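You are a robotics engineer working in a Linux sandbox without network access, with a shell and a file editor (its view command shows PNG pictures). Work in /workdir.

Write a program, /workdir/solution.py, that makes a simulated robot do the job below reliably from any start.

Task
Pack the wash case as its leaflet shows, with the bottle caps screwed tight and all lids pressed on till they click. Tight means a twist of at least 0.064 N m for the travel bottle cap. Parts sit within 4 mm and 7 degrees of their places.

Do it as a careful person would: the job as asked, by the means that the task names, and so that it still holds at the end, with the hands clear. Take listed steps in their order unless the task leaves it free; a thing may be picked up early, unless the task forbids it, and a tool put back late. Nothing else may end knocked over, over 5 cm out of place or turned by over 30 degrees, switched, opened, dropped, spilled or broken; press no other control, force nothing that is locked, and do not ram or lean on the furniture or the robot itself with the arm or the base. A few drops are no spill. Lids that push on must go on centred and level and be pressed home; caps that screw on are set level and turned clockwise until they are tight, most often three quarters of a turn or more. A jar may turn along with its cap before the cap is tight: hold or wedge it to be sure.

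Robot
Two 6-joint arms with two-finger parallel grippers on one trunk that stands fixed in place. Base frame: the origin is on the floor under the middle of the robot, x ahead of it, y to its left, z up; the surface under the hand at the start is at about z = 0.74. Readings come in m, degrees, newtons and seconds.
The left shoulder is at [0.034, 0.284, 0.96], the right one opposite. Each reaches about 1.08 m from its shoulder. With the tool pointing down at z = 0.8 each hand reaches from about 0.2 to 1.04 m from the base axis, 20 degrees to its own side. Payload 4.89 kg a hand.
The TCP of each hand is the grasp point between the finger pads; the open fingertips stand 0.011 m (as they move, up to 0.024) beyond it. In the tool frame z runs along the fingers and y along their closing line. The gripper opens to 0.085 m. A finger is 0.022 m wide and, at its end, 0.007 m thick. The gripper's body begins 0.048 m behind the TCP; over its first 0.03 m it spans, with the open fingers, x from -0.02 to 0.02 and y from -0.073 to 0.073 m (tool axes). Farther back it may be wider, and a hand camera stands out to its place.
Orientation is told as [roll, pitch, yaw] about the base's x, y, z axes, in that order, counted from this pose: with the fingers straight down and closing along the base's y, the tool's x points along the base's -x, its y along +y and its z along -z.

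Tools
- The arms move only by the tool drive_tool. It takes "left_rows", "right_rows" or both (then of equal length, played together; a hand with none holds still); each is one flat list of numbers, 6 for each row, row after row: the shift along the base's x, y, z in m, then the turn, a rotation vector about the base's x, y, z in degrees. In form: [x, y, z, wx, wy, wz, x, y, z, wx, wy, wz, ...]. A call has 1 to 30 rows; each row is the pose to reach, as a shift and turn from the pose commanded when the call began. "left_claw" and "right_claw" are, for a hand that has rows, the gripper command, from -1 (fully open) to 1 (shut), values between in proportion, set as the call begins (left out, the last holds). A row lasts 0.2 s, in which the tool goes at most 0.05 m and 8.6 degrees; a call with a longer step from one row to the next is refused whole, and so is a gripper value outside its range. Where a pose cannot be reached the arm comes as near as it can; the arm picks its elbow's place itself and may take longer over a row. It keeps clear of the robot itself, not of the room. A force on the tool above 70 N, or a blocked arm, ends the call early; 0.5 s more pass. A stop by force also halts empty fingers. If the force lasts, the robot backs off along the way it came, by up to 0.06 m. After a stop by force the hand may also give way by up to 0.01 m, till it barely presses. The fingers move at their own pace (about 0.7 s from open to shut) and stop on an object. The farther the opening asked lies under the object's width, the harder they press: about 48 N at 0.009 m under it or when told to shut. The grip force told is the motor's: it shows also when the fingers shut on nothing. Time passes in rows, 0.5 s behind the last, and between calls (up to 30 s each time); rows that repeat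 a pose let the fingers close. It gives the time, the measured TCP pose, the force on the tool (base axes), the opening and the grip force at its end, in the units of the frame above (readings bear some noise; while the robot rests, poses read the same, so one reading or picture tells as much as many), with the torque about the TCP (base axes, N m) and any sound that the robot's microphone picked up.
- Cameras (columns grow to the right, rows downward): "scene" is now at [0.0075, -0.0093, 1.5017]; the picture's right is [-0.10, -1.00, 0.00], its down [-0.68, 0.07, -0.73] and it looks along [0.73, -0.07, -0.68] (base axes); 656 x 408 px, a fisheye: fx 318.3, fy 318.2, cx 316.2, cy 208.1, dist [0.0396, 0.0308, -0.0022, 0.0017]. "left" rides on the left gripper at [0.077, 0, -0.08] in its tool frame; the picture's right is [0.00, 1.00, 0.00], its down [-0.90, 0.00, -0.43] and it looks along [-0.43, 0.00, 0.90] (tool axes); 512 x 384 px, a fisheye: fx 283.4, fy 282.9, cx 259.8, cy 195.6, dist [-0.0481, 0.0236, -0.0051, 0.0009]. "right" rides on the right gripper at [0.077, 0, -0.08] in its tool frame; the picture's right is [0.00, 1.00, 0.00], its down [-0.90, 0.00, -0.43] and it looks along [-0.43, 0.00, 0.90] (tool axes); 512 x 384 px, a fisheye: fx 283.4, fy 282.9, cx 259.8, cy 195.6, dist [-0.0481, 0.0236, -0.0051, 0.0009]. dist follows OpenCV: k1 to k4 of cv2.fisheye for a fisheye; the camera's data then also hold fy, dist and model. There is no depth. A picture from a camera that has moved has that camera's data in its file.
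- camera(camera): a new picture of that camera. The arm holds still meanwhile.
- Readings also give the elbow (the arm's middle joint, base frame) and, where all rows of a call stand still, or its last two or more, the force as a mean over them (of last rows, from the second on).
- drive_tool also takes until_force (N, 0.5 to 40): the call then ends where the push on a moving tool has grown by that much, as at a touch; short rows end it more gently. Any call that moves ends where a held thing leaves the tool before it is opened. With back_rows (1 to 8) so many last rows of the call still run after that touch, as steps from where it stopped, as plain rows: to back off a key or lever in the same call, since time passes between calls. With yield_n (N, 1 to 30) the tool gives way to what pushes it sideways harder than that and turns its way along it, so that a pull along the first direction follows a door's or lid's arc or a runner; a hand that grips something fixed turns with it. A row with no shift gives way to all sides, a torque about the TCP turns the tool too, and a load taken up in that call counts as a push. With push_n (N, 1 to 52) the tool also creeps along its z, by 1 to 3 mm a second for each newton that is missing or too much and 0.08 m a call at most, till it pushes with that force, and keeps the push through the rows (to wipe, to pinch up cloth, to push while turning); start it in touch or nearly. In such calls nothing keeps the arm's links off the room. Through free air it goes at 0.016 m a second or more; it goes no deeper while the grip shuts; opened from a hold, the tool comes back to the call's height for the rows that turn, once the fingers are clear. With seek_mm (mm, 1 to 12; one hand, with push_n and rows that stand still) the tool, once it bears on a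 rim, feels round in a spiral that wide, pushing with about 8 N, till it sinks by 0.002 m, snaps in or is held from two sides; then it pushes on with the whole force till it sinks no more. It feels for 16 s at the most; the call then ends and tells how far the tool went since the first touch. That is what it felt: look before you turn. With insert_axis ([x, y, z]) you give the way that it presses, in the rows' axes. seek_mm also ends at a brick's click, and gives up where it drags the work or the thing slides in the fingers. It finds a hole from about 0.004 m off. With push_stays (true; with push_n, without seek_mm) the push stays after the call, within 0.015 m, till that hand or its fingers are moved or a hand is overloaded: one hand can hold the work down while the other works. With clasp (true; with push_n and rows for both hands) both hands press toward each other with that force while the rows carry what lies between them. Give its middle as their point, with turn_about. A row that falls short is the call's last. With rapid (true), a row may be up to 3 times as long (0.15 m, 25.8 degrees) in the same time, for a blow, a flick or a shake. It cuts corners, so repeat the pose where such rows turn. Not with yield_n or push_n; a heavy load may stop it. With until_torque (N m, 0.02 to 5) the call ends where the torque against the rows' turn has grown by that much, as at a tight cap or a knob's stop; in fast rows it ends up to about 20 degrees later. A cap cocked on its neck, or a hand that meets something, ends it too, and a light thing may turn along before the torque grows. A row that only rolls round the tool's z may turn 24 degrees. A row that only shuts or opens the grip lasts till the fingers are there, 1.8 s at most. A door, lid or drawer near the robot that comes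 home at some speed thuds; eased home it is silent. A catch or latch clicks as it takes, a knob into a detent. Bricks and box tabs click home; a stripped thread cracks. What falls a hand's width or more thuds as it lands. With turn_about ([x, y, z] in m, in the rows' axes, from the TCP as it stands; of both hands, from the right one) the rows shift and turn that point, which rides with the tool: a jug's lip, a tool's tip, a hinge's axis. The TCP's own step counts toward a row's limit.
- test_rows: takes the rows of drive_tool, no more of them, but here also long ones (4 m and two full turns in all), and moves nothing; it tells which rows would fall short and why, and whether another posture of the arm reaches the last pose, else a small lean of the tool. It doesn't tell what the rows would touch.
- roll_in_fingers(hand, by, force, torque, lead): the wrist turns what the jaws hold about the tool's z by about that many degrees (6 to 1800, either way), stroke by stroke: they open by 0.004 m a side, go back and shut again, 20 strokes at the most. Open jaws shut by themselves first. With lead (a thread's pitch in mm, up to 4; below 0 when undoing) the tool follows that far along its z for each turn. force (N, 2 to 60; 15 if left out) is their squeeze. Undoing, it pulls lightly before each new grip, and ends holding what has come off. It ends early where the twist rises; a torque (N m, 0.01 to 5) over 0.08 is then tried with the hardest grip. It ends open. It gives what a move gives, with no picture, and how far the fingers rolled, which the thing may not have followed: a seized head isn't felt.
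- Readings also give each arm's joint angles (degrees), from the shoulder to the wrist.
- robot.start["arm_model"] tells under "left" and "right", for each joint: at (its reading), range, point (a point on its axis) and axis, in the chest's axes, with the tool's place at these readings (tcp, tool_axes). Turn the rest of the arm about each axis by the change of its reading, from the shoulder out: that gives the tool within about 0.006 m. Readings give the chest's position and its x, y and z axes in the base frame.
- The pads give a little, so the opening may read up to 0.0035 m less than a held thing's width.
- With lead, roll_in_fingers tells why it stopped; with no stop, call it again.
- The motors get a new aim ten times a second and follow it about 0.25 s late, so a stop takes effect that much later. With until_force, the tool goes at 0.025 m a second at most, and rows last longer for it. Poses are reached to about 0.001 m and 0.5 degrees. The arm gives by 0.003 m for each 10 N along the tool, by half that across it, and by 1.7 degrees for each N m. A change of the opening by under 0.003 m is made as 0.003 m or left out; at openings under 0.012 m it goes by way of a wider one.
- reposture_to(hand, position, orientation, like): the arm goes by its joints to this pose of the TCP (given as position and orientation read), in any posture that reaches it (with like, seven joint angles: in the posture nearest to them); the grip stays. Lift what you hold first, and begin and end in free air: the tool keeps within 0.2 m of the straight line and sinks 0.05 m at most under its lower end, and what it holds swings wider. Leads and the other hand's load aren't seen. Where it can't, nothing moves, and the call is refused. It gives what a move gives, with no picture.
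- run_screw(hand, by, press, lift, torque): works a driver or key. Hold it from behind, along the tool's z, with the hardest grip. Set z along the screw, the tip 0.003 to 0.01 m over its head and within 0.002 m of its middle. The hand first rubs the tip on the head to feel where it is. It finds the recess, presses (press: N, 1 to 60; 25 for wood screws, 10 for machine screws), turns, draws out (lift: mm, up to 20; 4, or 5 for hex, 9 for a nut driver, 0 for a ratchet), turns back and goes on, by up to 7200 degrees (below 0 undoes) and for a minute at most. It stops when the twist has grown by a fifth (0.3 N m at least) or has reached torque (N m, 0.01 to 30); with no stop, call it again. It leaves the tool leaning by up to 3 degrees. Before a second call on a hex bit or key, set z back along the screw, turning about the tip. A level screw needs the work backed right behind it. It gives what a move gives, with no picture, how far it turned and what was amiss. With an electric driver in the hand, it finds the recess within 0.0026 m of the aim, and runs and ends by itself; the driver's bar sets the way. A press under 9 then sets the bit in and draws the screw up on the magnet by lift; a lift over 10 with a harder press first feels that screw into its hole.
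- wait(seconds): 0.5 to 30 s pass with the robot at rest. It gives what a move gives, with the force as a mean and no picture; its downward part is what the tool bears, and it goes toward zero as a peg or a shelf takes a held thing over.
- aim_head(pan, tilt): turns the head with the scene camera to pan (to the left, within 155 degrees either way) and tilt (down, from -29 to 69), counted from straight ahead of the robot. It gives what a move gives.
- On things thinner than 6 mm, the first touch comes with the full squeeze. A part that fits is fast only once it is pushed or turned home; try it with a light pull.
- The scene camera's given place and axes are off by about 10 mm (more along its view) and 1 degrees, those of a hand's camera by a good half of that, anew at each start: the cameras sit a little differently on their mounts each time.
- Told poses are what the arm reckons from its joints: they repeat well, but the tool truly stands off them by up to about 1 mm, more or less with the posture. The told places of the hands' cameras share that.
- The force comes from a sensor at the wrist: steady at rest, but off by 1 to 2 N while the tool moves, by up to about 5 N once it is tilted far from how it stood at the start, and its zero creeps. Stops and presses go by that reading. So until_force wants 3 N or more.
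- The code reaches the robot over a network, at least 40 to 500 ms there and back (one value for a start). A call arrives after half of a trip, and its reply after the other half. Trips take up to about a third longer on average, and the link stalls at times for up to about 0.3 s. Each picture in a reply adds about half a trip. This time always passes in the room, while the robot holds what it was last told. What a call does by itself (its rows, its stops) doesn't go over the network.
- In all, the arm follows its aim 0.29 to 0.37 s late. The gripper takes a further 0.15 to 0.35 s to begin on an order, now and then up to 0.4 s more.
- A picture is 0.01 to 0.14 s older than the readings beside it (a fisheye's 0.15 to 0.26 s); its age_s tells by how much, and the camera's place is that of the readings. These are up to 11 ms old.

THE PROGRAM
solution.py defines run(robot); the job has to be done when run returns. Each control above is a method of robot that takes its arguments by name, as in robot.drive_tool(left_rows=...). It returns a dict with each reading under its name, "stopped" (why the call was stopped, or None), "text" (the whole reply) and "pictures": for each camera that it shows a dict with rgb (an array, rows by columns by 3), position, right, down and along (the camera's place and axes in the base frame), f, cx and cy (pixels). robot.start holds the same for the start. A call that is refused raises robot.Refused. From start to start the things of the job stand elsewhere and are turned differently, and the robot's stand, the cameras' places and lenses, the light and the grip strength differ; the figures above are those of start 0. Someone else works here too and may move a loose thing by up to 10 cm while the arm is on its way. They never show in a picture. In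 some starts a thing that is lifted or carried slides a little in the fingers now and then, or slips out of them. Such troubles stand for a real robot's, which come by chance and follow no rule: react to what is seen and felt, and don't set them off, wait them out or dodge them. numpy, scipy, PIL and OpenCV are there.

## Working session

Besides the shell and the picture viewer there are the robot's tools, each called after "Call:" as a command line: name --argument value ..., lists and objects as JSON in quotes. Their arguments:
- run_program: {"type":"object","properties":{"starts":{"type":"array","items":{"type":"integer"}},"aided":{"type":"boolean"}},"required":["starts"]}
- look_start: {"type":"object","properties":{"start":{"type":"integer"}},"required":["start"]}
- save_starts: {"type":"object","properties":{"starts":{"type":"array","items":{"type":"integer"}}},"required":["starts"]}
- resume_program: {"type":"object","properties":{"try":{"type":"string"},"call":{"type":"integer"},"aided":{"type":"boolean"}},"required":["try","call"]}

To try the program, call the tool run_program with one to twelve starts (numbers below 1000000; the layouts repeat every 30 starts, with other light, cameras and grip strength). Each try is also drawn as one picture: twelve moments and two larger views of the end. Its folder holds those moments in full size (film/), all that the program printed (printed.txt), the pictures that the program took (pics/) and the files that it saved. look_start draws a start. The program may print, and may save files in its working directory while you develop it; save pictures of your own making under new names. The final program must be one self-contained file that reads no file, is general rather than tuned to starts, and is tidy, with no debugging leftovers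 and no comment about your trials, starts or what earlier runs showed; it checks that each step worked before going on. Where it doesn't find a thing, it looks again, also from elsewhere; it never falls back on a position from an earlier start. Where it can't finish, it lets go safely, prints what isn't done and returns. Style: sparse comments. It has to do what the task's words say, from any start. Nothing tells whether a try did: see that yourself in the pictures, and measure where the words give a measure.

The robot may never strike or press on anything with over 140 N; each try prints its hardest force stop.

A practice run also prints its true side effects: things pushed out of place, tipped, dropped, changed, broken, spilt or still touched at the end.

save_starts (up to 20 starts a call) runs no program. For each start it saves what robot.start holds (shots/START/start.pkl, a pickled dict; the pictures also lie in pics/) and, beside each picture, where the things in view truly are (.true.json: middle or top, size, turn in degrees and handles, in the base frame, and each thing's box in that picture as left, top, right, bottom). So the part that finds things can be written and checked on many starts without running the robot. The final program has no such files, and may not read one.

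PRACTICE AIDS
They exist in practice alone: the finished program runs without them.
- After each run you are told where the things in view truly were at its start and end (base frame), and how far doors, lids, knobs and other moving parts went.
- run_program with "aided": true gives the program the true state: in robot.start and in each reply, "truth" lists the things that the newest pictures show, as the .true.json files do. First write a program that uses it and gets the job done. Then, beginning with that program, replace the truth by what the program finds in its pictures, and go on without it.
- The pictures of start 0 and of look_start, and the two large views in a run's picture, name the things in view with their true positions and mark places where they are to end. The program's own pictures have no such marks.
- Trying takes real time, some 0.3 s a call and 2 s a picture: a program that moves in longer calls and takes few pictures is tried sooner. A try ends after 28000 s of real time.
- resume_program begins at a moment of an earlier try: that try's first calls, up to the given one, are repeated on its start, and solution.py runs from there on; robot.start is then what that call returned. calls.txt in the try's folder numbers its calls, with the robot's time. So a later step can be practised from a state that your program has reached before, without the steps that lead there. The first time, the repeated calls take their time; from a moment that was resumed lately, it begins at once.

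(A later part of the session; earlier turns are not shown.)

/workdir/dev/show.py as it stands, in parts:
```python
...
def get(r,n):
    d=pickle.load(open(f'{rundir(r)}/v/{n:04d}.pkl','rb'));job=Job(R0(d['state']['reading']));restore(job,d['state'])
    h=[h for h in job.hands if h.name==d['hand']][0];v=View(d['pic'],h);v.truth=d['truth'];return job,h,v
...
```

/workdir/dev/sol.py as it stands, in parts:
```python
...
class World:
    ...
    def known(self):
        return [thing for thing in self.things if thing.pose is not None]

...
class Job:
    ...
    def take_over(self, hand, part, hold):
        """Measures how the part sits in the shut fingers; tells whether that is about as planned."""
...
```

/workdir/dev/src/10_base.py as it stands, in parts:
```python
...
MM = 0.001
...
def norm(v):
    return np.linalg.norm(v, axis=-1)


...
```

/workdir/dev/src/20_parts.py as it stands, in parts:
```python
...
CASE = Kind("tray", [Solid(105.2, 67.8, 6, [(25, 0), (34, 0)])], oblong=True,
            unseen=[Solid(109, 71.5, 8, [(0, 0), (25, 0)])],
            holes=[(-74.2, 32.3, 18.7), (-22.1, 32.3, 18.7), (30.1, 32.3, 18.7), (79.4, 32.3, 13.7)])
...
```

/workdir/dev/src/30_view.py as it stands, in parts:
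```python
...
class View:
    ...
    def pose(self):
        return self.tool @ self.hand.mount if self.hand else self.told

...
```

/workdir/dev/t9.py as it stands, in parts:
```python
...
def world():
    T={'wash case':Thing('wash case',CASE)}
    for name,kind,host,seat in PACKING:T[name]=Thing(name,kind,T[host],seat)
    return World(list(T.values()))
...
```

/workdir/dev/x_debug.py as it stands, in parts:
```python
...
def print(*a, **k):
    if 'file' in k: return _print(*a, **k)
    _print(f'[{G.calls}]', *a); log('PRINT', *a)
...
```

```bash
cd /workdir/dev; cat src/55_plan.py src/60_job.py
```

```text
# ---------------------------------------------------------------- choosing hands and grips

# A step is planned with a gap round the fingers; it is given up only if they would cut in by this much.
LEEWAY = -MM
TILTS = sorted(range(-48, 49, 6), key=abs)
YAWS = np.array([upright(yaw=yaw) for yaw in range(0, 360, 10)])


@dataclass
class Plan:
    """Which hand takes a part, and how: the tool's pose in the part's frame."""
    hand: Hand
    hold: Hold
    grasp: np.ndarray
    cost: float


def wide(hold):
    return min(hold.width + 14, 85) * MM


def ajar(hold):
    return min(hold.width + 4.5, 85) * MM


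def turns(kind):
    return YAWS[::18] if kind.oblong else YAWS


def work_cost(hand, poses, opening, load=None, ignore=None, margin=MM):
    """The cost of coming down to each tool pose from above, and of leaving it again."""
    world = hand.job.world
    cost = world.crowding(hand, poses, opening, ignore=ignore, margin=margin)
    fine = np.isfinite(cost)
    high = hand.raised(poses[fine], opening, load)
    cost[fine] += world.crowding(hand, high, opening, ignore=ignore)
    cost[fine] += world.crowding(hand, lifted(poses[fine], 0.015), opening, ignore=ignore, margin=margin) / 2
    camera_low = np.maximum(-poses[:, 2, 0], 0)
    across_body = np.maximum(-hand.side * poses[:, 1, 3] - 0.1, 0)
    return cost + (camera_low / 0.25) ** 2 + (across_body / 0.2) ** 2


def best_placing(hand, part, hold, local, goals, margin=MM):
    """The cheapest of the goal poses for a part that sits at `local` in the hand, and its cost."""
    load = put(local, part.kind.points[::2])
    cost = work_cost(hand, goals @ inverse(local), ajar(hold), load, part, margin)
    return goals[cost.argmin()], cost.min()


def plan_transfer(hands, part, goals):
    best = Plan(None, None, None, np.inf)
    for tilt in TILTS:
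        for hand in hands:
            for hold in part.kind.holds:
                cost = (tilt / 14) ** 2 + hold.cost + 0.7 * hand.parked
                if cost >= best.cost:
                    continue
                grasps = np.array([grasp(hold, yaw_of(turn), tilt) for turn in turns(part.kind)])
                loads = put(inverse(grasps), part.kind.points[::2])
                for group in ([0], [1]) if part.kind.oblong else (slice(None),):
                    picking = work_cost(hand, part.pose @ grasps[group], wide(hold), loads[group][0])
                    chosen = grasps[group][picking.argmin()]
                    if cost + picking.min() < best.cost:
                        total = cost + picking.min() + best_placing(hand, part, hold, inverse(chosen), goals)[1]
                        if total < best.cost:
                            best = Plan(hand, hold, chosen, total)
    return best if best.hand else None


def plan_stroke(hands, cap):
    """A hand, its tilt, and the tool yaws from and to which it can turn the cap in one go."""
    hold = CAP.holds[0]
    best, least = None, np.inf
    for tilt in TILTS[:9]:
        for hand in hands:
            poses = cap.pose @ YAWS[::-1] @ grasp(hold, 0, tilt)
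            cost = hand.job.world.crowding(hand, poses, ajar(hold) + 4 * MM, ignore=cap)
            wrists = posture(hand.side, poses).wrist
            for first in np.flatnonzero(work_cost(hand, poses, wide(hold), ignore=cap) < 12):
                order = np.roll(np.arange(len(poses)), -first)
                going = (cost[order[1:]] < 6) & (np.abs(np.diff(wrists[order])) < 40)
                steps = np.argmin(np.r_[going, False])
                total = (tilt / 10) ** 2 + 120 / max(steps, 1) + 0.7 * hand.parked + cost[order[:steps + 1]].mean()
                if steps >= 4 and total < least:
                    best, least = (hand, inverse(cap.pose) @ poses[first], 10 * steps), total
        if least < 6:
            break
    return best


def plan_press(hands, lid):
    """A hand, and its pose with the edge of the shut fingertips on the middle of the lid."""
    best, least = None, np.inf
    for tilt in TILTS:
        for hand in hands:
            cost = (tilt / 10) ** 2 + 1.5 * hand.parked
            if cost < least:
                edge = frame((11 * MM * np.sign(tilt), 0, -tip_reach(0)))
                poses = YAWS @ tool_pose((0, 0, lid.kind.height), 0, tilt) @ edge
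                cost += work_cost(hand, lid.pose @ poses, 0.0, ignore=lid)
                if cost.min() < least:
                    best, least = (hand, poses[cost.argmin()]), cost.min()
    return best
# ---------------------------------------------------------------- the job

# The twist at which a cap counts as tight, well above the 0.064 N m asked, and the push that holds its bottle.
TIGHT_TWIST, WEDGING_PUSH = 0.095, 20


class Job:
    def __init__(self, robot):
        self.robot, self.reading = robot, robot.start
        self.sounds = ""
        things = {"wash case": Thing("wash case", CASE)}
        for name, kind, host, seat in PACKING:
            things[name] = Thing(name, kind, things[host], seat)
        self.case, *self.parts = things.values()
        self.world = World(list(things.values()))
        self.hands = [Hand(self, "right"), Hand(self, "left")]

    def note(self, reading):
        self.reading = reading
        self.sounds += "".join(line for line in reading["text"].splitlines() if "heard" in line)

    def use(self, hand):
        for other in self.hands:
            if other is not hand:
                other.park()

    # ------------------------------------------------------------ looking

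    def view_of(self, hand, target, distance, turn=0.0):
        """A picture of the target, in a list that is empty if the hand cannot get there."""
        pose = hand.viewpoint(target, distance, turn)
        if pose is None:
            return []
        self.use(hand)
        hand.travel(pose)
        return [hand.picture()]

    def survey(self):
        world, pictures = self.world, self.robot.start["pictures"]
        first = [View(pictures["scene"])] + [View(pictures[hand.name], hand) for hand in self.hands]
        for pan in (0, -45, 45, None):
            world.table = find_table(first)
            if world.table is not None:
                break
            if pan is None:
                raise Trouble("the table is not in sight")
            self.note(self.robot.aim_head(pan=pan, tilt=40))
            first.append(View(self.robot.camera(camera="scene")["pictures"]["scene"]))
        world.leaflet = find_leaflet(first, world.table)
        views = []
        for hand in self.hands:
            views += self.calibrate(hand, first)
            world.table = find_table(views + first[:len(views) < 8], world.table)
        world.leaflet = find_leaflet(views, world.table)
        world.search(views)

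    def calibrate(self, hand, first):
        """Finds how the hand's camera sits on its mount, from pictures of the case; gives them."""
        world, case = self.world, self.case
        spots = [(-0.1, 0.3), (0.08, 0.3)] if hand.side > 0 else [(0.03, -0.2), (-0.1, -0.33)]
        for attempt in range(4):
            hand.mount, hand.calibrated = hand.told_mount, False
            far = [view for x, y in spots for view in self.view_of(hand, (world.table @ upright(x, y))[:3, 3], 0.33)]
            guesses = world.candidates(CASE, far if attempt else first + far, 1) or [world.table]
            near = self.view_of(hand, guesses[0][:3, 3] + CASE.height * UP, 0.31)
            guesses = [guess @ turn for guess in world.candidates(CASE, near, 1) for turn in turns(CASE)] if near else []
            fits = [world.measure(case, near, np.array([15, 15, 6, 1, 1, 6]), guess, reach=10) for guess in guesses]
            if not any(found.sure for found in fits):
                continue
            pose = max(fits, key=lambda found: found.matched).pose
            pose = upright(*pose[:2, 3], TABLE, yaw_of(pose))
            for turn in (-100, 0, 100):
                near += self.view_of(hand, pose[:3, 3] + CASE.height * UP, 0.21, turn)
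            for views, reach in ((near, 24), (near + far, 8)):
                masks = [world.fingers(view) for view in views]
                pose = fit(CASE, pose, views, masks, ROUGHLY, reach=reach, calibrate=True).pose
                hand.calibrated = True
            checks = [world.measure(case, [view], FIXED, pose, reach=2) for view in near]
            if len(near) >= 3 and all(check.sure for check in checks):
                return far + near
        raise Trouble(f"the {hand.name} camera does not find the wash case")

    def find(self, *wanted):
        """Looks round for things that are missing: the wanted ones, and those not looked for yet."""
        world = self.world
        lacking = [thing for thing in world.missing() if thing in wanted or not thing.sought]
        spots = [(thing.last_seen, 0.3, 0) for thing in lacking if thing.last_seen is not None]
        spots += [((world.table @ upright(x, y))[:3, 3], distance, turn) for distance, turn in ((0.3, 0), (0.25, 110))
                  for x, y in ((-0.14, 0.33), (0.1, 0.35), (-0.14, 0), (-0.14, -0.33), (0.1, -0.33))]
        for target, distance, turn in spots:
            if all(thing.local is not None for thing in lacking):
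                break
            hand = max(self.hands, key=lambda hand: 9 * bool(hand.load) + hand.side * target[1] - 0.15 * hand.parked)
            for view in self.view_of(hand, target, distance, turn):
                world.observe(view)
        for thing in lacking:
            thing.sought = True
        for thing in wanted:
            if thing.pose is None:
                raise Trouble(f"the {thing.name} is not to be found")

    def look(self, hand, *wanted, within=0.012):
        """Takes a picture and updates what it shows; a wanted thing must still be about where it was."""
        before = [put(thing.pose, thing.kind.points) for thing in wanted]
        view = hand.picture()
        if hand.load:
            self.follow_slide(hand, view)
        self.world.observe(view, wanted)
        for thing, points in zip(wanted, before):
            if thing.pose is None or norm(put(thing.pose, thing.kind.points) - points).max() > within:
                raise Moved(f"the {thing.name} has moved")
        return view

    def follow_slide(self, hand, view):
        part = hand.load
        slid = part.imprint.follow(view, part.local)
        if slid is not None:
            before, after = (self.world.measure(part, [view], FIXED, hand.pose @ local, reach=2, lenient=True)
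                             for local in (part.local, slid))
            if after.share > before.share:
                part.local = slid

    def refine(self, thing, view):
        """Measures a thing in its place more closely; tells how well it matched."""
        found = self.world.measure(thing, [view], SEATED, reach=4)
        if found.sure:
            thing.set(found.pose, thing.parent)
        return found

    # ------------------------------------------------------------ carrying

    def homes(self, part):
        return lifted(part.home @ turns(part.kind), (part.seat.loose + 1) * MM)

    def free_spots(self, part, around):
        """Poses on the table, near a point, at which the part stands clear of everything."""
        world = self.world
        grid = plan_grid(world.table, TABLE_SIZE, 0.025, TABLE).reshape(-1, 3)
        grid = grid[world.edge_gap(grid) > 0.7 * part.kind.radius + 0.02]
        gap = world.room_gap(grid)
        for thing in world.standing():
            if thing is not part:
                gap = np.minimum(gap, thing.kind.distance(put(inverse(thing.pose), grid + 0.01 * UP)))
        grid = grid[np.argsort(norm(grid - around) + 9 * np.maximum(part.kind.radius + 0.025 - gap, 0))[:6]]
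        return np.array([upright(*spot) @ turn for spot in grid for turn in YAWS[::3]])

    def pick(self, part, plan):
        hand, hold = plan.hand, plan.hold
        self.use(hand)
        hand.travel(hand.raised(part.pose @ plan.grasp, wide(hold)), wide(hold))
        for height in (part.kind.height + (12 - hold.tips) * MM, 0):
            self.look(hand, part)
            low = part.pose @ plan.grasp
            if np.isinf(work_cost(hand, low[None], wide(hold), margin=LEEWAY)[0]):
                raise Moved(f"something stands in the way of the {part.name}")
            hand.go(lifted(low, hand.aim[2, 3] - low[2, 3]))
            if not hand.go(lifted(low, height), 0.005, rest=2, until_force=7):
                raise Trouble(f"the fingers met something beside the {part.name}")
        pose = part.pose
        self.look(hand, part, within=0.005)
        part.set(pose, part.parent)
        hand.grip((hold.width - part.kind.squeeze) * MM, free=False)
        if not hand.holds(hold) or not self.take_over(hand, part, hold):
            hand.grip(wide(hold))
            part.lose()
            raise Trouble(f"the fingers did not take the {part.name} as meant")

    def take_over(self, hand, part, hold):
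        """Measures how the part sits in the shut fingers; tells whether that is about as planned."""
        view = hand.picture()
        part.hold = hold
        part.set(part.pose, hand)
        part.local[1, 3] -= put(part.local, np.array([[0, 0, (hold.tips + 5) * MM]]))[0, 1]
        across = unit(hand.pose[:3, 0] * (1, 1, 0))
        found = self.world.measure(part, [view], GRIPPED, reach=5)
        fits = [self.world.measure(part, [view], GRIPPED, shifted(part.pose, off * across), reach=5, lenient=True)
                for off in np.arange(-42, 43, 3) * MM]
        near, far = (max([0.0] + [other.share for other in fits
                                  if (norm(other.pose[:3, 3] - part.pose[:3, 3]) > 7 * MM) == beside])
                     for beside in (False, True))
        if far > max(near + 0.1, 0.4):
            part.set(part.pose)
            return False
        if found.share > 0.4:
            part.set(found.pose, hand)
        part.imprint = Imprint(part, view, self.world.fingers(view))
        return True

    def release(self, hand, parent):
        part = hand.load
        part.set(part.pose, parent)
        hand.grip(ajar(part.hold), free=False)

    def set_down(self, hand, goals):
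        """Puts the held part on the table, at the best of the goals."""
        part = hand.load
        goal, cost = best_placing(hand, part, part.hold, part.local, goals, LEEWAY)
        if np.isinf(cost):
            raise Trouble(f"there is no place to put down the {part.name}")
        hand.travel(lifted(goal @ inverse(part.local), 0.012))
        self.look(hand)
        hand.go(lifted(goal @ inverse(part.local), -0.006), 0.0015, free=False, until_force=5)
        self.release(hand, None)
        part.set(goal)
        hand.rise(rest=2)
        self.look(hand)

    def place(self, hand):
        """Sets the held part into its place; where it lands on a rim, tries beside, or with a corner first."""
        part = hand.load
        seat, centring = part.seat, Centring(part)
        self.find(self.case)
        goal, cost = best_placing(hand, part, part.hold, part.local, self.homes(part), LEEWAY)
        if np.isinf(cost):
            raise Trouble(f"the {part.name} cannot be put in as it is held")
        turn = upright(yaw=yaw_of(inverse(part.home) @ goal))

        def tool_at(offset):
            return part.home @ turn @ offset @ inverse(part.local)

        def crowding(offsets):
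            return self.world.crowding(hand, tool_at(offsets), hand.opening, margin=LEEWAY).sum()

        straight = lifted(np.tile(np.eye(4), (3, 1, 1)), np.array([seat.rim + 2.5, seat.rim - 3.5, seat.loose - 3.5]) * MM)
        hand.travel(tool_at(lifted(straight[0], 0.01)))
        corners = sorted((way for way in corner_ways(part) if np.isfinite(crowding(way[:-1]))), key=crowding)
        for attempt in range(12):
            self.refine(part.host, self.look(hand, self.case))
            if corners and attempt % 3:
                corners.append(corners.pop(0))
                self.lower(hand, tool_at(corners[-1]))
            else:
                felt = self.lower(hand, shifted(tool_at(straight), centring.best))
                centring.blocked(felt, part.home[2, 3] + seat.rim * MM - hand.pose[2, 3],
                                 part.pose[:3, 3] - hand.pose[:3, 3])
            if part.pose[2, 3] < part.home[2, 3] + (seat.loose + 2.2) * MM:
                self.release(hand, part.host)
                part.set(lifted(part.home @ turn, bool(seat.fasten) * seat.loose * MM), part.host)
                return
            hand.go(lifted(hand.aim, 0.016), 0.005, rest=1)
        raise Trouble(f"the {part.name} does not go in")

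    def lower(self, hand, way):
        """Takes the held part past a rim and, if nothing bears it there, on down; gives what it felt at the rim."""
        entry, *passing, bottom = way
        hand.go(lifted(entry, max(hand.aim[2, 3] - entry[2, 3], 6 * MM)))
        if not hand.go(lifted(entry, 1.5 * MM), 0.005, rest=2, until_force=6):
            return np.zeros(6)
        hand.go(entry, rest=1)
        free = hand.wrench
        for pose in passing:
            hand.go(pose, 0.0015, rest=3, free=False)
        felt = hand.wrench - free
        if felt[2] < 3.5:
            hand.go(bottom, 0.0015, rest=1, free=False, until_force=5)
        return felt

    def bring(self, part):
        hand = next((hand for hand in self.hands if hand.load is part), None)
        if hand is None:
            self.find(self.case, part)
            plan = plan_transfer(self.hands, part, self.homes(part))
            if plan is None:
                self.stage(part)
            hand = plan.hand
            # In the hand the part will hide its place, so that is measured first, from where the hand will be.
            goal, _ = best_placing(hand, part, plan.hold, inverse(plan.grasp), self.homes(part))
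            self.use(hand)
            hand.travel(hand.raised(goal @ plan.grasp, wide(plan.hold)), wide(plan.hold))
            self.refine(part.host, self.look(hand, self.case, part))
            self.pick(part, plan)
        try:
            self.place(hand)
        except Trouble as trouble:
            if hand.load and not isinstance(trouble, Moved):
                self.set_down(hand, self.free_spots(part, part.middle))
            raise
        hand.rise(rest=2)
        if self.refine(part, self.look(hand, self.case)).absent:
            part.lose()
            raise Trouble(f"the {part.name} is not in its place")

    def stage(self, part):
        """Puts a part where both hands reach it well, to be taken from there."""
        spots = self.free_spots(part, (self.world.table @ upright(-0.2, -0.1 if part.middle[1] < 0 else 0.15))[:3, 3])
        plan = plan_transfer(self.hands, part, spots)
        if plan is None:
            raise Trouble(f"the {part.name} cannot be gripped where it is")
        self.pick(part, plan)
        self.set_down(plan.hand, spots)
        raise Moved(f"the {part.name} is to be gripped anew")

    # ------------------------------------------------------------ fastening

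    def screw(self, cap):
        """Turns the cap stroke by stroke, pressing down to wedge the bottle, till the twist stops it twice."""
        plan = plan_stroke(self.hands, cap)
        if plan is None:
            raise Trouble(f"no hand can turn the {cap.name}")
        hand, grip, span = plan
        hold = CAP.holds[0]
        self.use(hand)
        hand.travel(hand.raised(cap.pose @ grip, wide(hold)), wide(hold))
        self.refine(cap, self.look(hand, self.case))
        if not hand.go(cap.pose @ grip, 0.005, rest=2, until_force=7):
            raise Trouble(f"the fingers met something beside the {cap.name}")

        def turning(by):
            held = inverse(cap.pose) @ hand.aim
            return [cap.pose @ upright(yaw=-angle) @ held for angle in np.linspace(0, by, int(abs(by) / 8) + 2)[1:]]

        turned = stops = 0
        while turned < 1100:
            hand.grip(0.0, free=False)
            if not hand.holds(hold):
                hand.grip(wide(hold))
                cap.lose()
                raise Trouble(f"the fingers missed the {cap.name}")
            first, angle = hand.pose, 0
            while angle < span - 15 and stops < 2:
                hand.push(WEDGING_PUSH)
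                stops += not hand.push(WEDGING_PUSH, turning(span - angle), until_torque=TIGHT_TWIST)
                angle = (10 - yaw_of(hand.pose @ inverse(first))) % 360 - 10
            turned += angle
            hand.push(1)
            cap.set(lifted(cap.pose, hand.pose[2, 3] - first[2, 3]), cap.parent)
            hand.grip(ajar(hold) + 4 * MM)
            if stops == 2:
                if cap.pose[2, 3] > cap.home[2, 3] + 2.2 * MM:
                    raise Trouble(f"the {cap.name} binds before it is down")
                cap.set(cap.home, cap.parent)
                return
            hand.drive(turning(-angle))
            hand.go(cap.pose @ grip, rest=2)
        raise Trouble(f"the {cap.name} does not get tight")

    def press(self, lid):
        """Presses the lid's middle with the shut fingers, harder each time, till it clicks."""
        plan = plan_press(self.hands, lid)
        if plan is None:
            raise Trouble(f"no hand can press the {lid.name}")
        hand, touch = plan
        self.use(hand)
        hand.travel(hand.raised(lid.pose @ touch, 0.0), 0.0)
        self.look(hand, self.case)
        if hand.go(lifted(lid.pose @ touch, 0.006), 0.005, until_force=6):
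            hand.go(lifted(lid.pose @ touch, -0.006), 0.0015, free=False, until_force=5)
        height = hand.pose[2, 3] - (lid.pose @ touch)[2, 3]
        for force in (20, 32, 43, 52, 52):
            if "snap" not in self.sounds and height < 3.5 * MM:
                hand.push(force)
                height = hand.pose[2, 3] - (lid.pose @ touch)[2, 3]
        hand.go(lifted(hand.aim, 0.035), 0.01)
        if "snap" not in self.sounds or height > 2.5 * MM:
            print(f"the {lid.name} does not click home; taking it off again")
            lid.set(lifted(lid.pose, max(height, 0)), lid.host)
            self.stage(lid)
        lid.set(lifted(lid.pose, lid.home[2, 3] - lid.pose[2, 3]), lid.host)

    # ------------------------------------------------------------ the whole

    def pack(self, part):
        for attempts_left in reversed(range(8)):
            try:
                if part.parent is not part.host:
                    self.sounds = ""
                    self.bring(part)
                if part.seat.fasten:
                    self.find(self.case)
                    (self.screw if part.seat.fasten == "screw" else self.press)(part)
                part.done = True
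                return
            except (Trouble, self.robot.Refused) as trouble:
                print(f"{trouble}; {'trying again' if attempts_left else 'giving up'}")
                if not attempts_left:
                    raise

    def finish(self):
        """Puts down whatever is still held, and takes the hands out of the way."""
        for hand in sorted(self.hands, key=lambda hand: hand.parked):
            try:
                if hand.load:
                    self.set_down(hand, self.free_spots(hand.load, hand.load.middle))
                elif hand.opening > 5 * MM and hand.read("grasp_force") > 6:
                    hand.grip(hand.opening + 8 * MM)
                hand.park()
            except (Trouble, self.robot.Refused) as trouble:
                print(trouble)


def corner_ways(part):
    """For each corner of an oblong part, its poses against its place as it goes in with that corner first.

    The corner dips past the rim with room to spare and is drawn up against it; then the part is levelled.
    """
    seat, half = part.seat, part.kind.points[:, :2].max(0)
    spare = 1 if seat.fasten else -1
    steps = ((seat.rim + 2.5, 2.5, 4.5), (seat.rim - 2.5, 2.5, 4.5), (seat.rim - 2.5, -1.3, 4.5),
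             (seat.rim - 3.5, -1.3, 0), (seat.loose - 3.5, -0.9, 0))
    for signs in np.array([(1, 1), (-1, -1), (1, -1), (-1, 1)] * part.kind.oblong):
        corner, tip = np.r_[signs * half, 0], np.degrees(np.cross(UP, np.r_[signs / (2 * half), 0]))
        yield np.array([frame(corner + MM * np.r_[signs * spare * out, height], MM * rise * tip) @ frame(-corner)
                        for height, out, rise in steps])


class Centring:
    """Where a part's place is likeliest to be, against where it was seen, given the tries that met a rim."""

    def __init__(self, part):
        steps = np.arange(-3, 3.1, 0.25) * MM
        self.offsets = np.stack(np.meshgrid(steps, steps, [0.0]), -1).reshape(-1, 3)
        self.belief = (1 + (norm(self.offsets) / (0.8 * MM)) ** 2) ** -2.0
        self.covers = bool(part.seat.fasten)

    @property
    def best(self):
        return self.offsets[self.belief.argmax()]

    def blocked(self, wrench, rim_height, foot):
        force, torque = wrench[:3], wrench[3:]
        away = self.offsets - self.best
        self.belief *= 1 - 0.92 * np.exp(-(norm(away) / (0.75 * MM)) ** 4)
        if force[2] > 3:
            contact = (np.array([-torque[1], torque[0]]) + rim_height * force[:2]) / force[2] - foot[:2]
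            towards = contact / max(norm(contact), 0.012) * (1 if self.covers else -1)
            self.belief *= 1 + 0.75 * unit(away[:, :2]) @ towards


def run(robot):
    job = Job(robot)
    try:
        job.survey()
        for part in job.parts:
            job.pack(part)
    except (Trouble, robot.Refused) as trouble:
        print(f"Stopped: {trouble}.")
    if job.world.leaflet is not None:
        job.finish()
    left = [part.name for part in job.parts if not part.done]
    print("Not done: " + ", ".join(left) + "." if left else "The wash case is packed and shut.")
```

```bash
cd /workdir/dev; cat x_debug.py; cat build.sh; cat lg.sh; cat show.py; ls
```

```text
# ================= debug wrappers (not part of the final program)
import os, pickle, time, traceback, copy, json
np.set_printoptions(precision=2, suppress=True, linewidth=220)
CFG = json.load(open('/workdir/dev/cfg.json')) if os.path.exists('/workdir/dev/cfg.json') else {}
LOG = open('log.txt', 'w')
class G: job = None; calls = 0; truth = {}; pics = 0; last_truth = None
def log(*a):
    t = G.job.reading['time_s'] if G.job else 0
    print(f'[{G.calls:4d} {t:6.1f}]', *a, file=LOG, flush=True)
_print = print
def print(*a, **k):
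    if 'file' in k: return _print(*a, **k)
    _print(f'[{G.calls}]', *a); log('PRINT', *a)
class Spy:
    def __init__(s, r): s.r = r; s.start = r.start; s.Refused = r.Refused
    def __getattr__(s, name):
        f = getattr(s.r, name)
        def call(**k):
            try: out = f(**k)
            except s.Refused as e:
                G.calls += 1; log('REFUSED', name, e); raise
            G.calls += 1
            if name == 'camera':
                G.last_pic = out['pictures'][k['camera']]; G.last_truth = out.get('truth')
            elif name == 'drive_tool':
                h = 'left' if 'left_rows' in k else 'right'
                R = np.reshape(k[h + '_rows'], (-1, 6))
                o = {a: b for a, b in k.items() if 'rows' not in a and a != 'insert_axis'}
                heard = [l for l in out['text'].splitlines() if 'heard' in l or 'short' in l or 'slid' in l or 'left the' in l]
                log(f"  {h[0]} n{len(R)} d{R[-1][:3]*1e3} w{R[-1][3:]}", ' '.join(f'{a[-6:]}={b:.3g}' for a, b in o.items()),
                    '-> p', np.round(np.array(out[h + '_position']) * 1e3, 1), 'o', np.array(out[h + '_orientation']), 'F', np.array(out[h + '_contact_force']),
                    'T', np.round(out[h + '_ft_torque'], 3).tolist(), f"g{out[h+'_grip_width']*1e3:.1f}/{out[h+'_grasp_force']:.0f}", out['stopped'] or '', *heard)
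            return out
        return call
def tname(t):
    n = t.name
    if n.endswith("cap"): return 'travel bottle cap'
    if n.endswith("pot's lid"): return 'cream pot lid'
    return {'soap': 'guest soap', 'soap dish': 'travel soap dish'}.get(n, n)
def terr(t):
    if t.pose is None or not G.last_truth: return None
    c = put(t.pose, UP[None] * t.kind.height / 2)[0]
    T = [u for u in G.last_truth if u['name'] == tname(t) and 'centre' in u]
    if not T: return None
    u = min(T, key=lambda u: norm(np.array(u['centre']) - c))
    e = (c - u['centre']) * 1e3
    if norm(e) > 60 and t.kind.colour == 'white': return None
    return np.r_[e, (yaw_of(t.pose) - u.get('yaw', 0) + 90) % 180 - 90] if t.kind.oblong else e
def state(job):
    idx = lambda p: None if p is None else ('hand', job.hands.index(p)) if isinstance(p, Hand) else ('thing', job.world.things.index(p))
    return dict(things=[dict({k: v for k, v in vars(t).items() if k not in ('kind', 'host', 'seat', 'parent', 'hold', 'imprint')}, imprint=t.imprint and vars(t.imprint) if isinstance(t.parent, Hand) else None, parent=idx(t.parent),
                             hold=None if t.hold is None else t.kind.holds.index(t.hold)) for t in job.world.things],
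                hands=[{k: v for k, v in vars(h).items() if k != 'job'} for h in job.hands],
                world={k: v for k, v in vars(job.world).items() if k != 'things'}, sounds=job.sounds,
                reading={k: v for k, v in job.reading.items() if k not in ('pictures', 'arm_model')})
def restore(job, s):
    s = copy.deepcopy(s)
    for t, d in zip(job.world.things, s['things']):
        p = d.pop('parent'); h = d.pop('hold'); im = d.pop('imprint', None); vars(t).update(d)
        if im: t.imprint = Imprint.__new__(Imprint); vars(t.imprint).update(im)
        t.parent = None if p is None else (job.hands if p[0] == 'hand' else job.world.things)[p[1]]
        t.hold = None if h is None else t.kind.holds[h]
    for h, d in zip(job.hands, s['hands']): vars(h).update(d)
    vars(job.world).update(s['world']); job.sounds = s['sounds']; job.reading = s['reading']
def wrap_method(cls, name, before=None, after=None):
    f = getattr(cls, name)
    def g(self, *a, **k):
        if before: before(self, *a, **k)
        r = f(self, *a, **k)
        if after: after(self, r, *a, **k)
        return r
    setattr(cls, name, g)
def keep_picture(hand, view):
    pic = dict(G.last_pic); pic['rgb'] = np.asarray(pic['rgb'], np.uint8)
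    os.makedirs('v', exist_ok=True)
    pickle.dump(dict(pic=pic, hand=hand.name, state=state(hand.job), truth=G.last_truth), open(f'v/{G.calls:04d}.pkl', 'wb'))
    log('picture', hand.name)
wrap_method(Hand, 'picture', after=keep_picture)
def after_observe(w, r, view, wanted=()):
    s = []
    for t in w.things:
        e = terr(t)
        if t.local is None: s.append(f'{t.name}:LOST')
        elif e is not None and (norm(e[:3]) > 2.5 or isinstance(t.parent, Hand) or t.kind is CASE): s.append(f'{t.name}:{e}')
    log('   errs', ' '.join(s))
wrap_method(World, 'observe', after=after_observe)
def after_measure(w, r, thing, views, give, guess=None, **k):
    if guess is None and (thing.parent is not None or not r.sure or thing.kind is CASE):
        d = inverse(thing.pose) @ r.pose
        if r.shown: log(f'   fit {thing.name} give{give[0]} {r.matched}/{r.shown}={r.share:.2f} move', (r.pose[:3, 3] - thing.pose[:3, 3]) * 1e3, turn_between(thing.pose, r.pose))
wrap_method(World, 'measure', after=after_measure)
for _n in ('pick', 'place', 'screw', 'press', 'set_down', 'stage', 'find', 'calibrate', 'finish', 'unscrew', 'take_off'):
    if hasattr(Job, _n):
        def _b(self, *a, _n=_n, **k):
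            log('==', _n, *[getattr(x, 'name', '') or (f'{x.hand.name} {x.hold} angles {tool_angles(x.grasp)} cost {x.cost:.1f}' if isinstance(x, Plan) else '') for x in a])
        wrap_method(Job, _n, before=_b)
def after_lower(job, r, hand, way):
    p = hand.load
    log(f'   LOWER {p.name} {"corner" if len(way) > 3 else "straight"} felt', r[:3], 'height', round((p.pose[2, 3] - p.home[2, 3]) * 1e3 - p.seat.loose, 1))
wrap_method(Job, 'lower', after=after_lower)
def after_follow(im, r, view, local):
    if r is not None: log('   SLID?', (r[:3, 3] - local[:3, 3]) * 1e3, turn_between(local, r))
wrap_method(Imprint, 'follow', after=after_follow)
def before_pack(job, part):
    log('######## pack', part.name, 'cpu', round(time.process_time()))
    pickle.dump(state(job), open(f'state{G.calls}.pkl', 'wb'))
    if CFG.get('until') == part.name: raise Trouble('debug stop')
wrap_method(Job, 'pack', before=before_pack)
_init = Job.__init__
def init(self, robot):
    if CFG.get('resume'): robot.start = dict(robot.start, pictures={k: dict(position=[0,0,0],right=[1,0,0],down=[0,1,0],along=[0,0,1]) for k in ('left','right')})
    _init(self, robot); G.job = self
Job.__init__ = init
if CFG.get('resume'):
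    def survey(job):
        restore(job, pickle.load(open(CFG['resume'], 'rb')))
        G.calls = int(CFG['resume'].split('state')[-1][:-4])
    Job.survey = survey
    _pack = Job.pack
    Job.pack = lambda job, part: None if part.done else _pack(job, part)
G.rel = {}
def cap_rel(truth, name):
    b = [u for u in truth if u['name'] == name]; caps = [u for u in truth if u['name'] == 'travel bottle cap']
    if not b or not caps: return None
    c = min(caps, key=lambda u: norm(np.array(u['centre'][:2]) - b[0]['centre'][:2]))
    return c['yaw'] - b[0]['yaw'] if norm(np.array(c['centre'][:2]) - b[0]['centre'][:2]) < 0.01 else None
def before_screw(job, cap):
    if G.last_truth: G.rel[cap.host.name] = cap_rel(G.last_truth, cap.host.name)
wrap_method(Job, 'screw', before=before_screw)
def verdict(robot):
    truth = robot.camera(camera='scene').get('truth')
    if not truth: return ''
    pickle.dump(truth, open('end_truth.pkl', 'wb'))
    c = [u for u in truth if u['name'] == 'wash case']
    if not c: return 'case unseen'
    poses = {'wash case': upright(*c[0]['centre'][:2], TABLE, c[0]['yaw'])}; bad = []
    for t in G.job.parts:
        poses[t.name] = poses[t.host.name] @ frame(MM * np.array([t.seat.x, t.seat.y, t.seat.z]))
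        want = put(poses[t.name], UP[None] * t.kind.height / 2)[0]
        T = [u for u in truth if u['name'] == tname(t)]
        if not T: bad.append(t.name + ':unseen'); continue
        e = min(((np.array(u['centre']) - want) * 1e3 for u in T), key=norm)
        if norm(e[:2]) > 2.8 or abs(e[2]) > 0.75: bad.append(f'{t.name}:{np.round(e, 1)}')
    caps = [None if r is None or cap_rel(truth, n) is None else int((r - cap_rel(truth, n)) % 360 + 360) for n, r in G.rel.items()]
    return f"VERDICT {'BAD ' + ' '.join(bad[:4]) if bad else 'ok'} caps {caps}"
_run = run
def run(robot):
    try: _run(Spy(robot))
    except Exception:
        log(traceback.format_exc()); raise
    v = verdict(robot); log(v)
    _print('time', G.job.reading['time_s'], 'calls', G.calls, 'cpu', round(time.process_time()), v)
#!/bin/bash
cd /workdir/dev
python3 - "$@" <<'PY'
import glob,sys
parts=[open(f).read().strip('\n') for f in sorted(glob.glob('src/*.py'))]
src='\n\n\n'.join(parts)+'\n'
open('sol.py','w').write(src)
if len(sys.argv)>1:
    extra=''.join('\n\n'+open(f).read() for f in sys.argv[1:] if f!='final')
    open('../solution.py','w').write(src+extra)
PY
#!/bin/bash
# lg.sh RUN FROM TO : compact log between call numbers
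d=$(ls -d /workdir/runs/$1 /workdir/runs/$1* 2>/dev/null| head -1)
awk -v a=$2 -v b=$3 '{n=substr($0,2,4)+0; if(n>=a&&n<=b)print}' $d/log.txt | grep -v 'picture \|== find' | sed 's/stopped in row \([0-9]*\) ([a-z]* hand): \(.\{22\}\).*/STOP\1 \2/; s/push_n=/P/; s/t_claw=/c/; s/_force=/uf/; s/torque=/ut/; s/  */ /g; s/\[ /[/g; s/ \]/]/g; s/^\[\([0-9]*\) [0-9.]*\]/\1/' | grep -v "${4:-zzzz}" | cut -c1-200
from data import *
import copy,time
exec(open('/workdir/dev/x_debug.py').read().split('def tname')[1].split('def terr')[0].join(['def tname','']))
src=open('/workdir/dev/x_debug.py').read()
exec(src[src.index('def restore'):src.index('def wrap_method')])
class R0:
    class Refused(Exception):pass
    def __init__(s,r):s.start=dict(r,pictures={k:dict(position=[0,0,0],right=[1,0,0],down=[0,1,0],along=[0,0,1]) for k in('left','right')})
NOM=frame((.077,0,-.08),(-20.0,-20.0,88.37))
_restore=restore
def restore(job,s):
    _restore(job,s)
    for h,d in zip(job.hands,s['hands']):
        if 'told_mount' not in d:h.mount=NOM@h.mount
def rundir(r):return sorted(glob.glob(f'/workdir/runs/{r}')+glob.glob(f'/workdir/runs/{r}_*'))[0]
def get(r,n):
    d=pickle.load(open(f'{rundir(r)}/v/{n:04d}.pkl','rb'));job=Job(R0(d['state']['reading']));restore(job,d['state'])
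    h=[h for h in job.hands if h.name==d['hand']][0];v=View(d['pic'],h);v.truth=d['truth'];return job,h,v
def pics(r):return sorted(int(f[-8:-4]) for f in glob.glob(f'{rundir(r)}/v/*.pkl'))
def thing(job,name):return [t for t in job.world.things if t.name==name][0]
def overlay(r,n,s=1.25,labels=False,gain=1.3):
    job,h,v=get(r,n);img=cv2.resize(lab(v),None,fx=s,fy=s,interpolation=0) if labels else np.uint8(np.clip(big(v,s)*gain,0,255))
    for t in job.world.known():draw(img,v,t.kind,t.pose,(0,0,255) if t.parent is h else (0,255,0),s)
    cv2.putText(img,f'{r} {n}',(4,14),0,.5,(0,255,255),1);return img
def save(ims,cols,name='m'):
    H=max(i.shape[0] for i in ims);W=max(i.shape[1] for i in ims);rows=(len(ims)+cols-1)//cols;o=np.zeros((H*rows,W*cols,3),np.uint8)
    for k,i in enumerate(ims):o[k//cols*H:k//cols*H+i.shape[0],k%cols*W:k%cols*W+i.shape[1]]=i
    cv2.imwrite(f'/workdir/pics/{name}.png',o)
if __name__=='__main__':
    ims=[];r=None
    for a in sys.argv[1:]:
        if 'start' in a:r=a
        else:ims.append(overlay(r,int(a.rstrip('L')),1.25 if len(sys.argv)<7 else .9,a.endswith('L')))
    save(ims,2 if len(ims)<5 else 3)
b1.pkl
b1.py
b2.py
b3.py
b4.py
ba.py
build.sh
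cam.py
carries.pkl
cfg.json
col0.py
conf.py
data.py
e1.py
e10.py
e11.py
e12.py
e2.py
e3.py
e4.py
e5.py
e6.py
e7.py
e8.py
e9.py
ed.py
endoff.py
fake.py
grips.py
held.py
hist.py
ins.py
k0left.npy
kin.py
leaf.py
lg.sh
lib0.py
lib1.py
mont.py
r1.py
reach.py
scat.py
show.py
slides.py
sol.py
src
survey.pkl
t1.py
t10.py
t11.py
t2.py
t3.py
t4.py
t5.py
t6.py
t7.py
t8.py
t9.py
t_table.py
tables.pkl
tones.pkl
viz.py
x_corner.py
x_debug.py
x_e1.py
x_seek.py
x_survey.py
```

```bash
cd /workdir/dev; ./build.sh x_debug.py; cat > /tmp/t.py <<'E'
import sys; sys.path.insert(0,'/workdir/dev')
from show import *
for r,n in (('026_start14',278),('026_start13',448),('022_start3',583)):
    try:
        job,h,v=get(r,n)
        part=min((t for t in job.world.known() if t.kind is not CASE),key=lambda t:norm(t.middle-h.pose[:3,3]))
        hold=min(part.kind.holds,key=lambda k:abs(k.width-h.opening/MM))
        h.picture=lambda:v
        print(r,n,part.name,h.opening,job.take_over(h,part,hold))
    except Exception as e: print(r,n,repr(e))
E
python3 /tmp/t.py
```

```text
026_start14 278 toothbrush tube 0.026 True
026_start13 448 soap dish lid 0.08 True
022_start3 583 wash case lid 0.014 False
```

Call:
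run_program --starts '[19]' --aided true

```text
start 19: the program ran to its end; ended at 1585 s after 777 calls; force stops 0; side effects: case base on the floor; case shampoo on the floor; case shampoo cap on the floor; case gel on the floor; case gel cap on the floor; case rinse on the floor; picture: runs/027_start19/film.png
truly, at the start (base frame, m): wash case middle [0.717, 0.069, 0.757], turned -52.0 degrees; shampoo bottle middle [0.819, 0.427, 0.781], turned 60.0 degrees; shower gel bottle middle [0.885, 0.076, 0.781], turned -88.0 degrees; conditioner bottle middle [0.709, 0.486, 0.781], turned 60.0 degrees; day cream pot middle [0.633, 0.478, 0.754], turned -138.0 degrees; night cream pot middle [0.615, 0.303, 0.754], turned -51.0 degrees; toothbrush tube middle [0.622, 0.376, 0.789], turned 10.0 degrees; travel soap dish middle [0.661, -0.171, 0.749], turned -81.0 degrees; guest soap middle [0.732, -0.342, 0.752], turned -17.0 degrees; travel bottle cap middle [0.724, 0.385, 0.75], turned 75.0 degrees; travel bottle cap middle [1.01, 0.45, 0.75], turned -66.0 degrees; travel bottle cap middle [0.939, 0.377, 0.75], turned -1.0 degrees; cream pot lid middle [0.72, 0.259, 0.748], turned -109.0 degrees; cream pot lid middle [0.834, 0.269, 0.748], turned 148.0 degrees; soap dish lid middle [0.631, -0.329, 0.751], turned 158.0 degrees; wash case lid middle [0.857, -0.19, 0.797], turned 91.0 degrees
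truly, at the end (base frame, m): wash case middle [0.353, 0.3, 0.049], turned -86.0 degrees; shampoo bottle middle [-0.578, 0.708, 0.018], turned -3.0 degrees; conditioner bottle middle [0.018, 0.267, 0.018], turned 95.0 degrees; day cream pot middle [0.418, 0.563, 0.021], turned 48.0 degrees; travel soap dish middle [0.184, 0.208, 0.028], turned -166.0 degrees; travel bottle cap middle [-0.579, 0.67, 0.018], turned -3.0 degrees; travel bottle cap middle [-0.02, 0.263, 0.018], turned -85.0 degrees; cream pot lid middle [0.43, 0.552, 0.021], turned 48.0 degrees; soap dish lid middle [0.181, 0.221, 0.028], turned 14.0 degrees; wash case lid middle [0.685, 0.298, 0.797], turned 99.0 degrees
[567] the wash case lid does not go in; trying again
[569] the wash case has moved; trying again
[607] the wash case lid does not click home; taking it off again
[618] the fingers did not take the wash case lid as meant; trying again
[670] the wash case lid does not click home; taking it off again
[681] the fingers did not take the wash case lid as meant; trying again
[698] the wash case is not to be found; trying again
[723] the wash case is not to be found; trying again
[749] the wash case is not to be found; trying again
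[775] the wash case is not to be found; giving up
[775] Stopped: the wash case is not to be found.
[776] Not done: wash case lid.
time 1584.7 calls 776 cpu 57 VERDICT BAD shampoo bottle:[-958.   331.7 -771.5] shower gel bottle:unseen conditioner bottle:[-369.3   -5.2 -771.5] shampoo bottle's cap:[-400.  -113.3 -810.2] caps [None, None, None]
```

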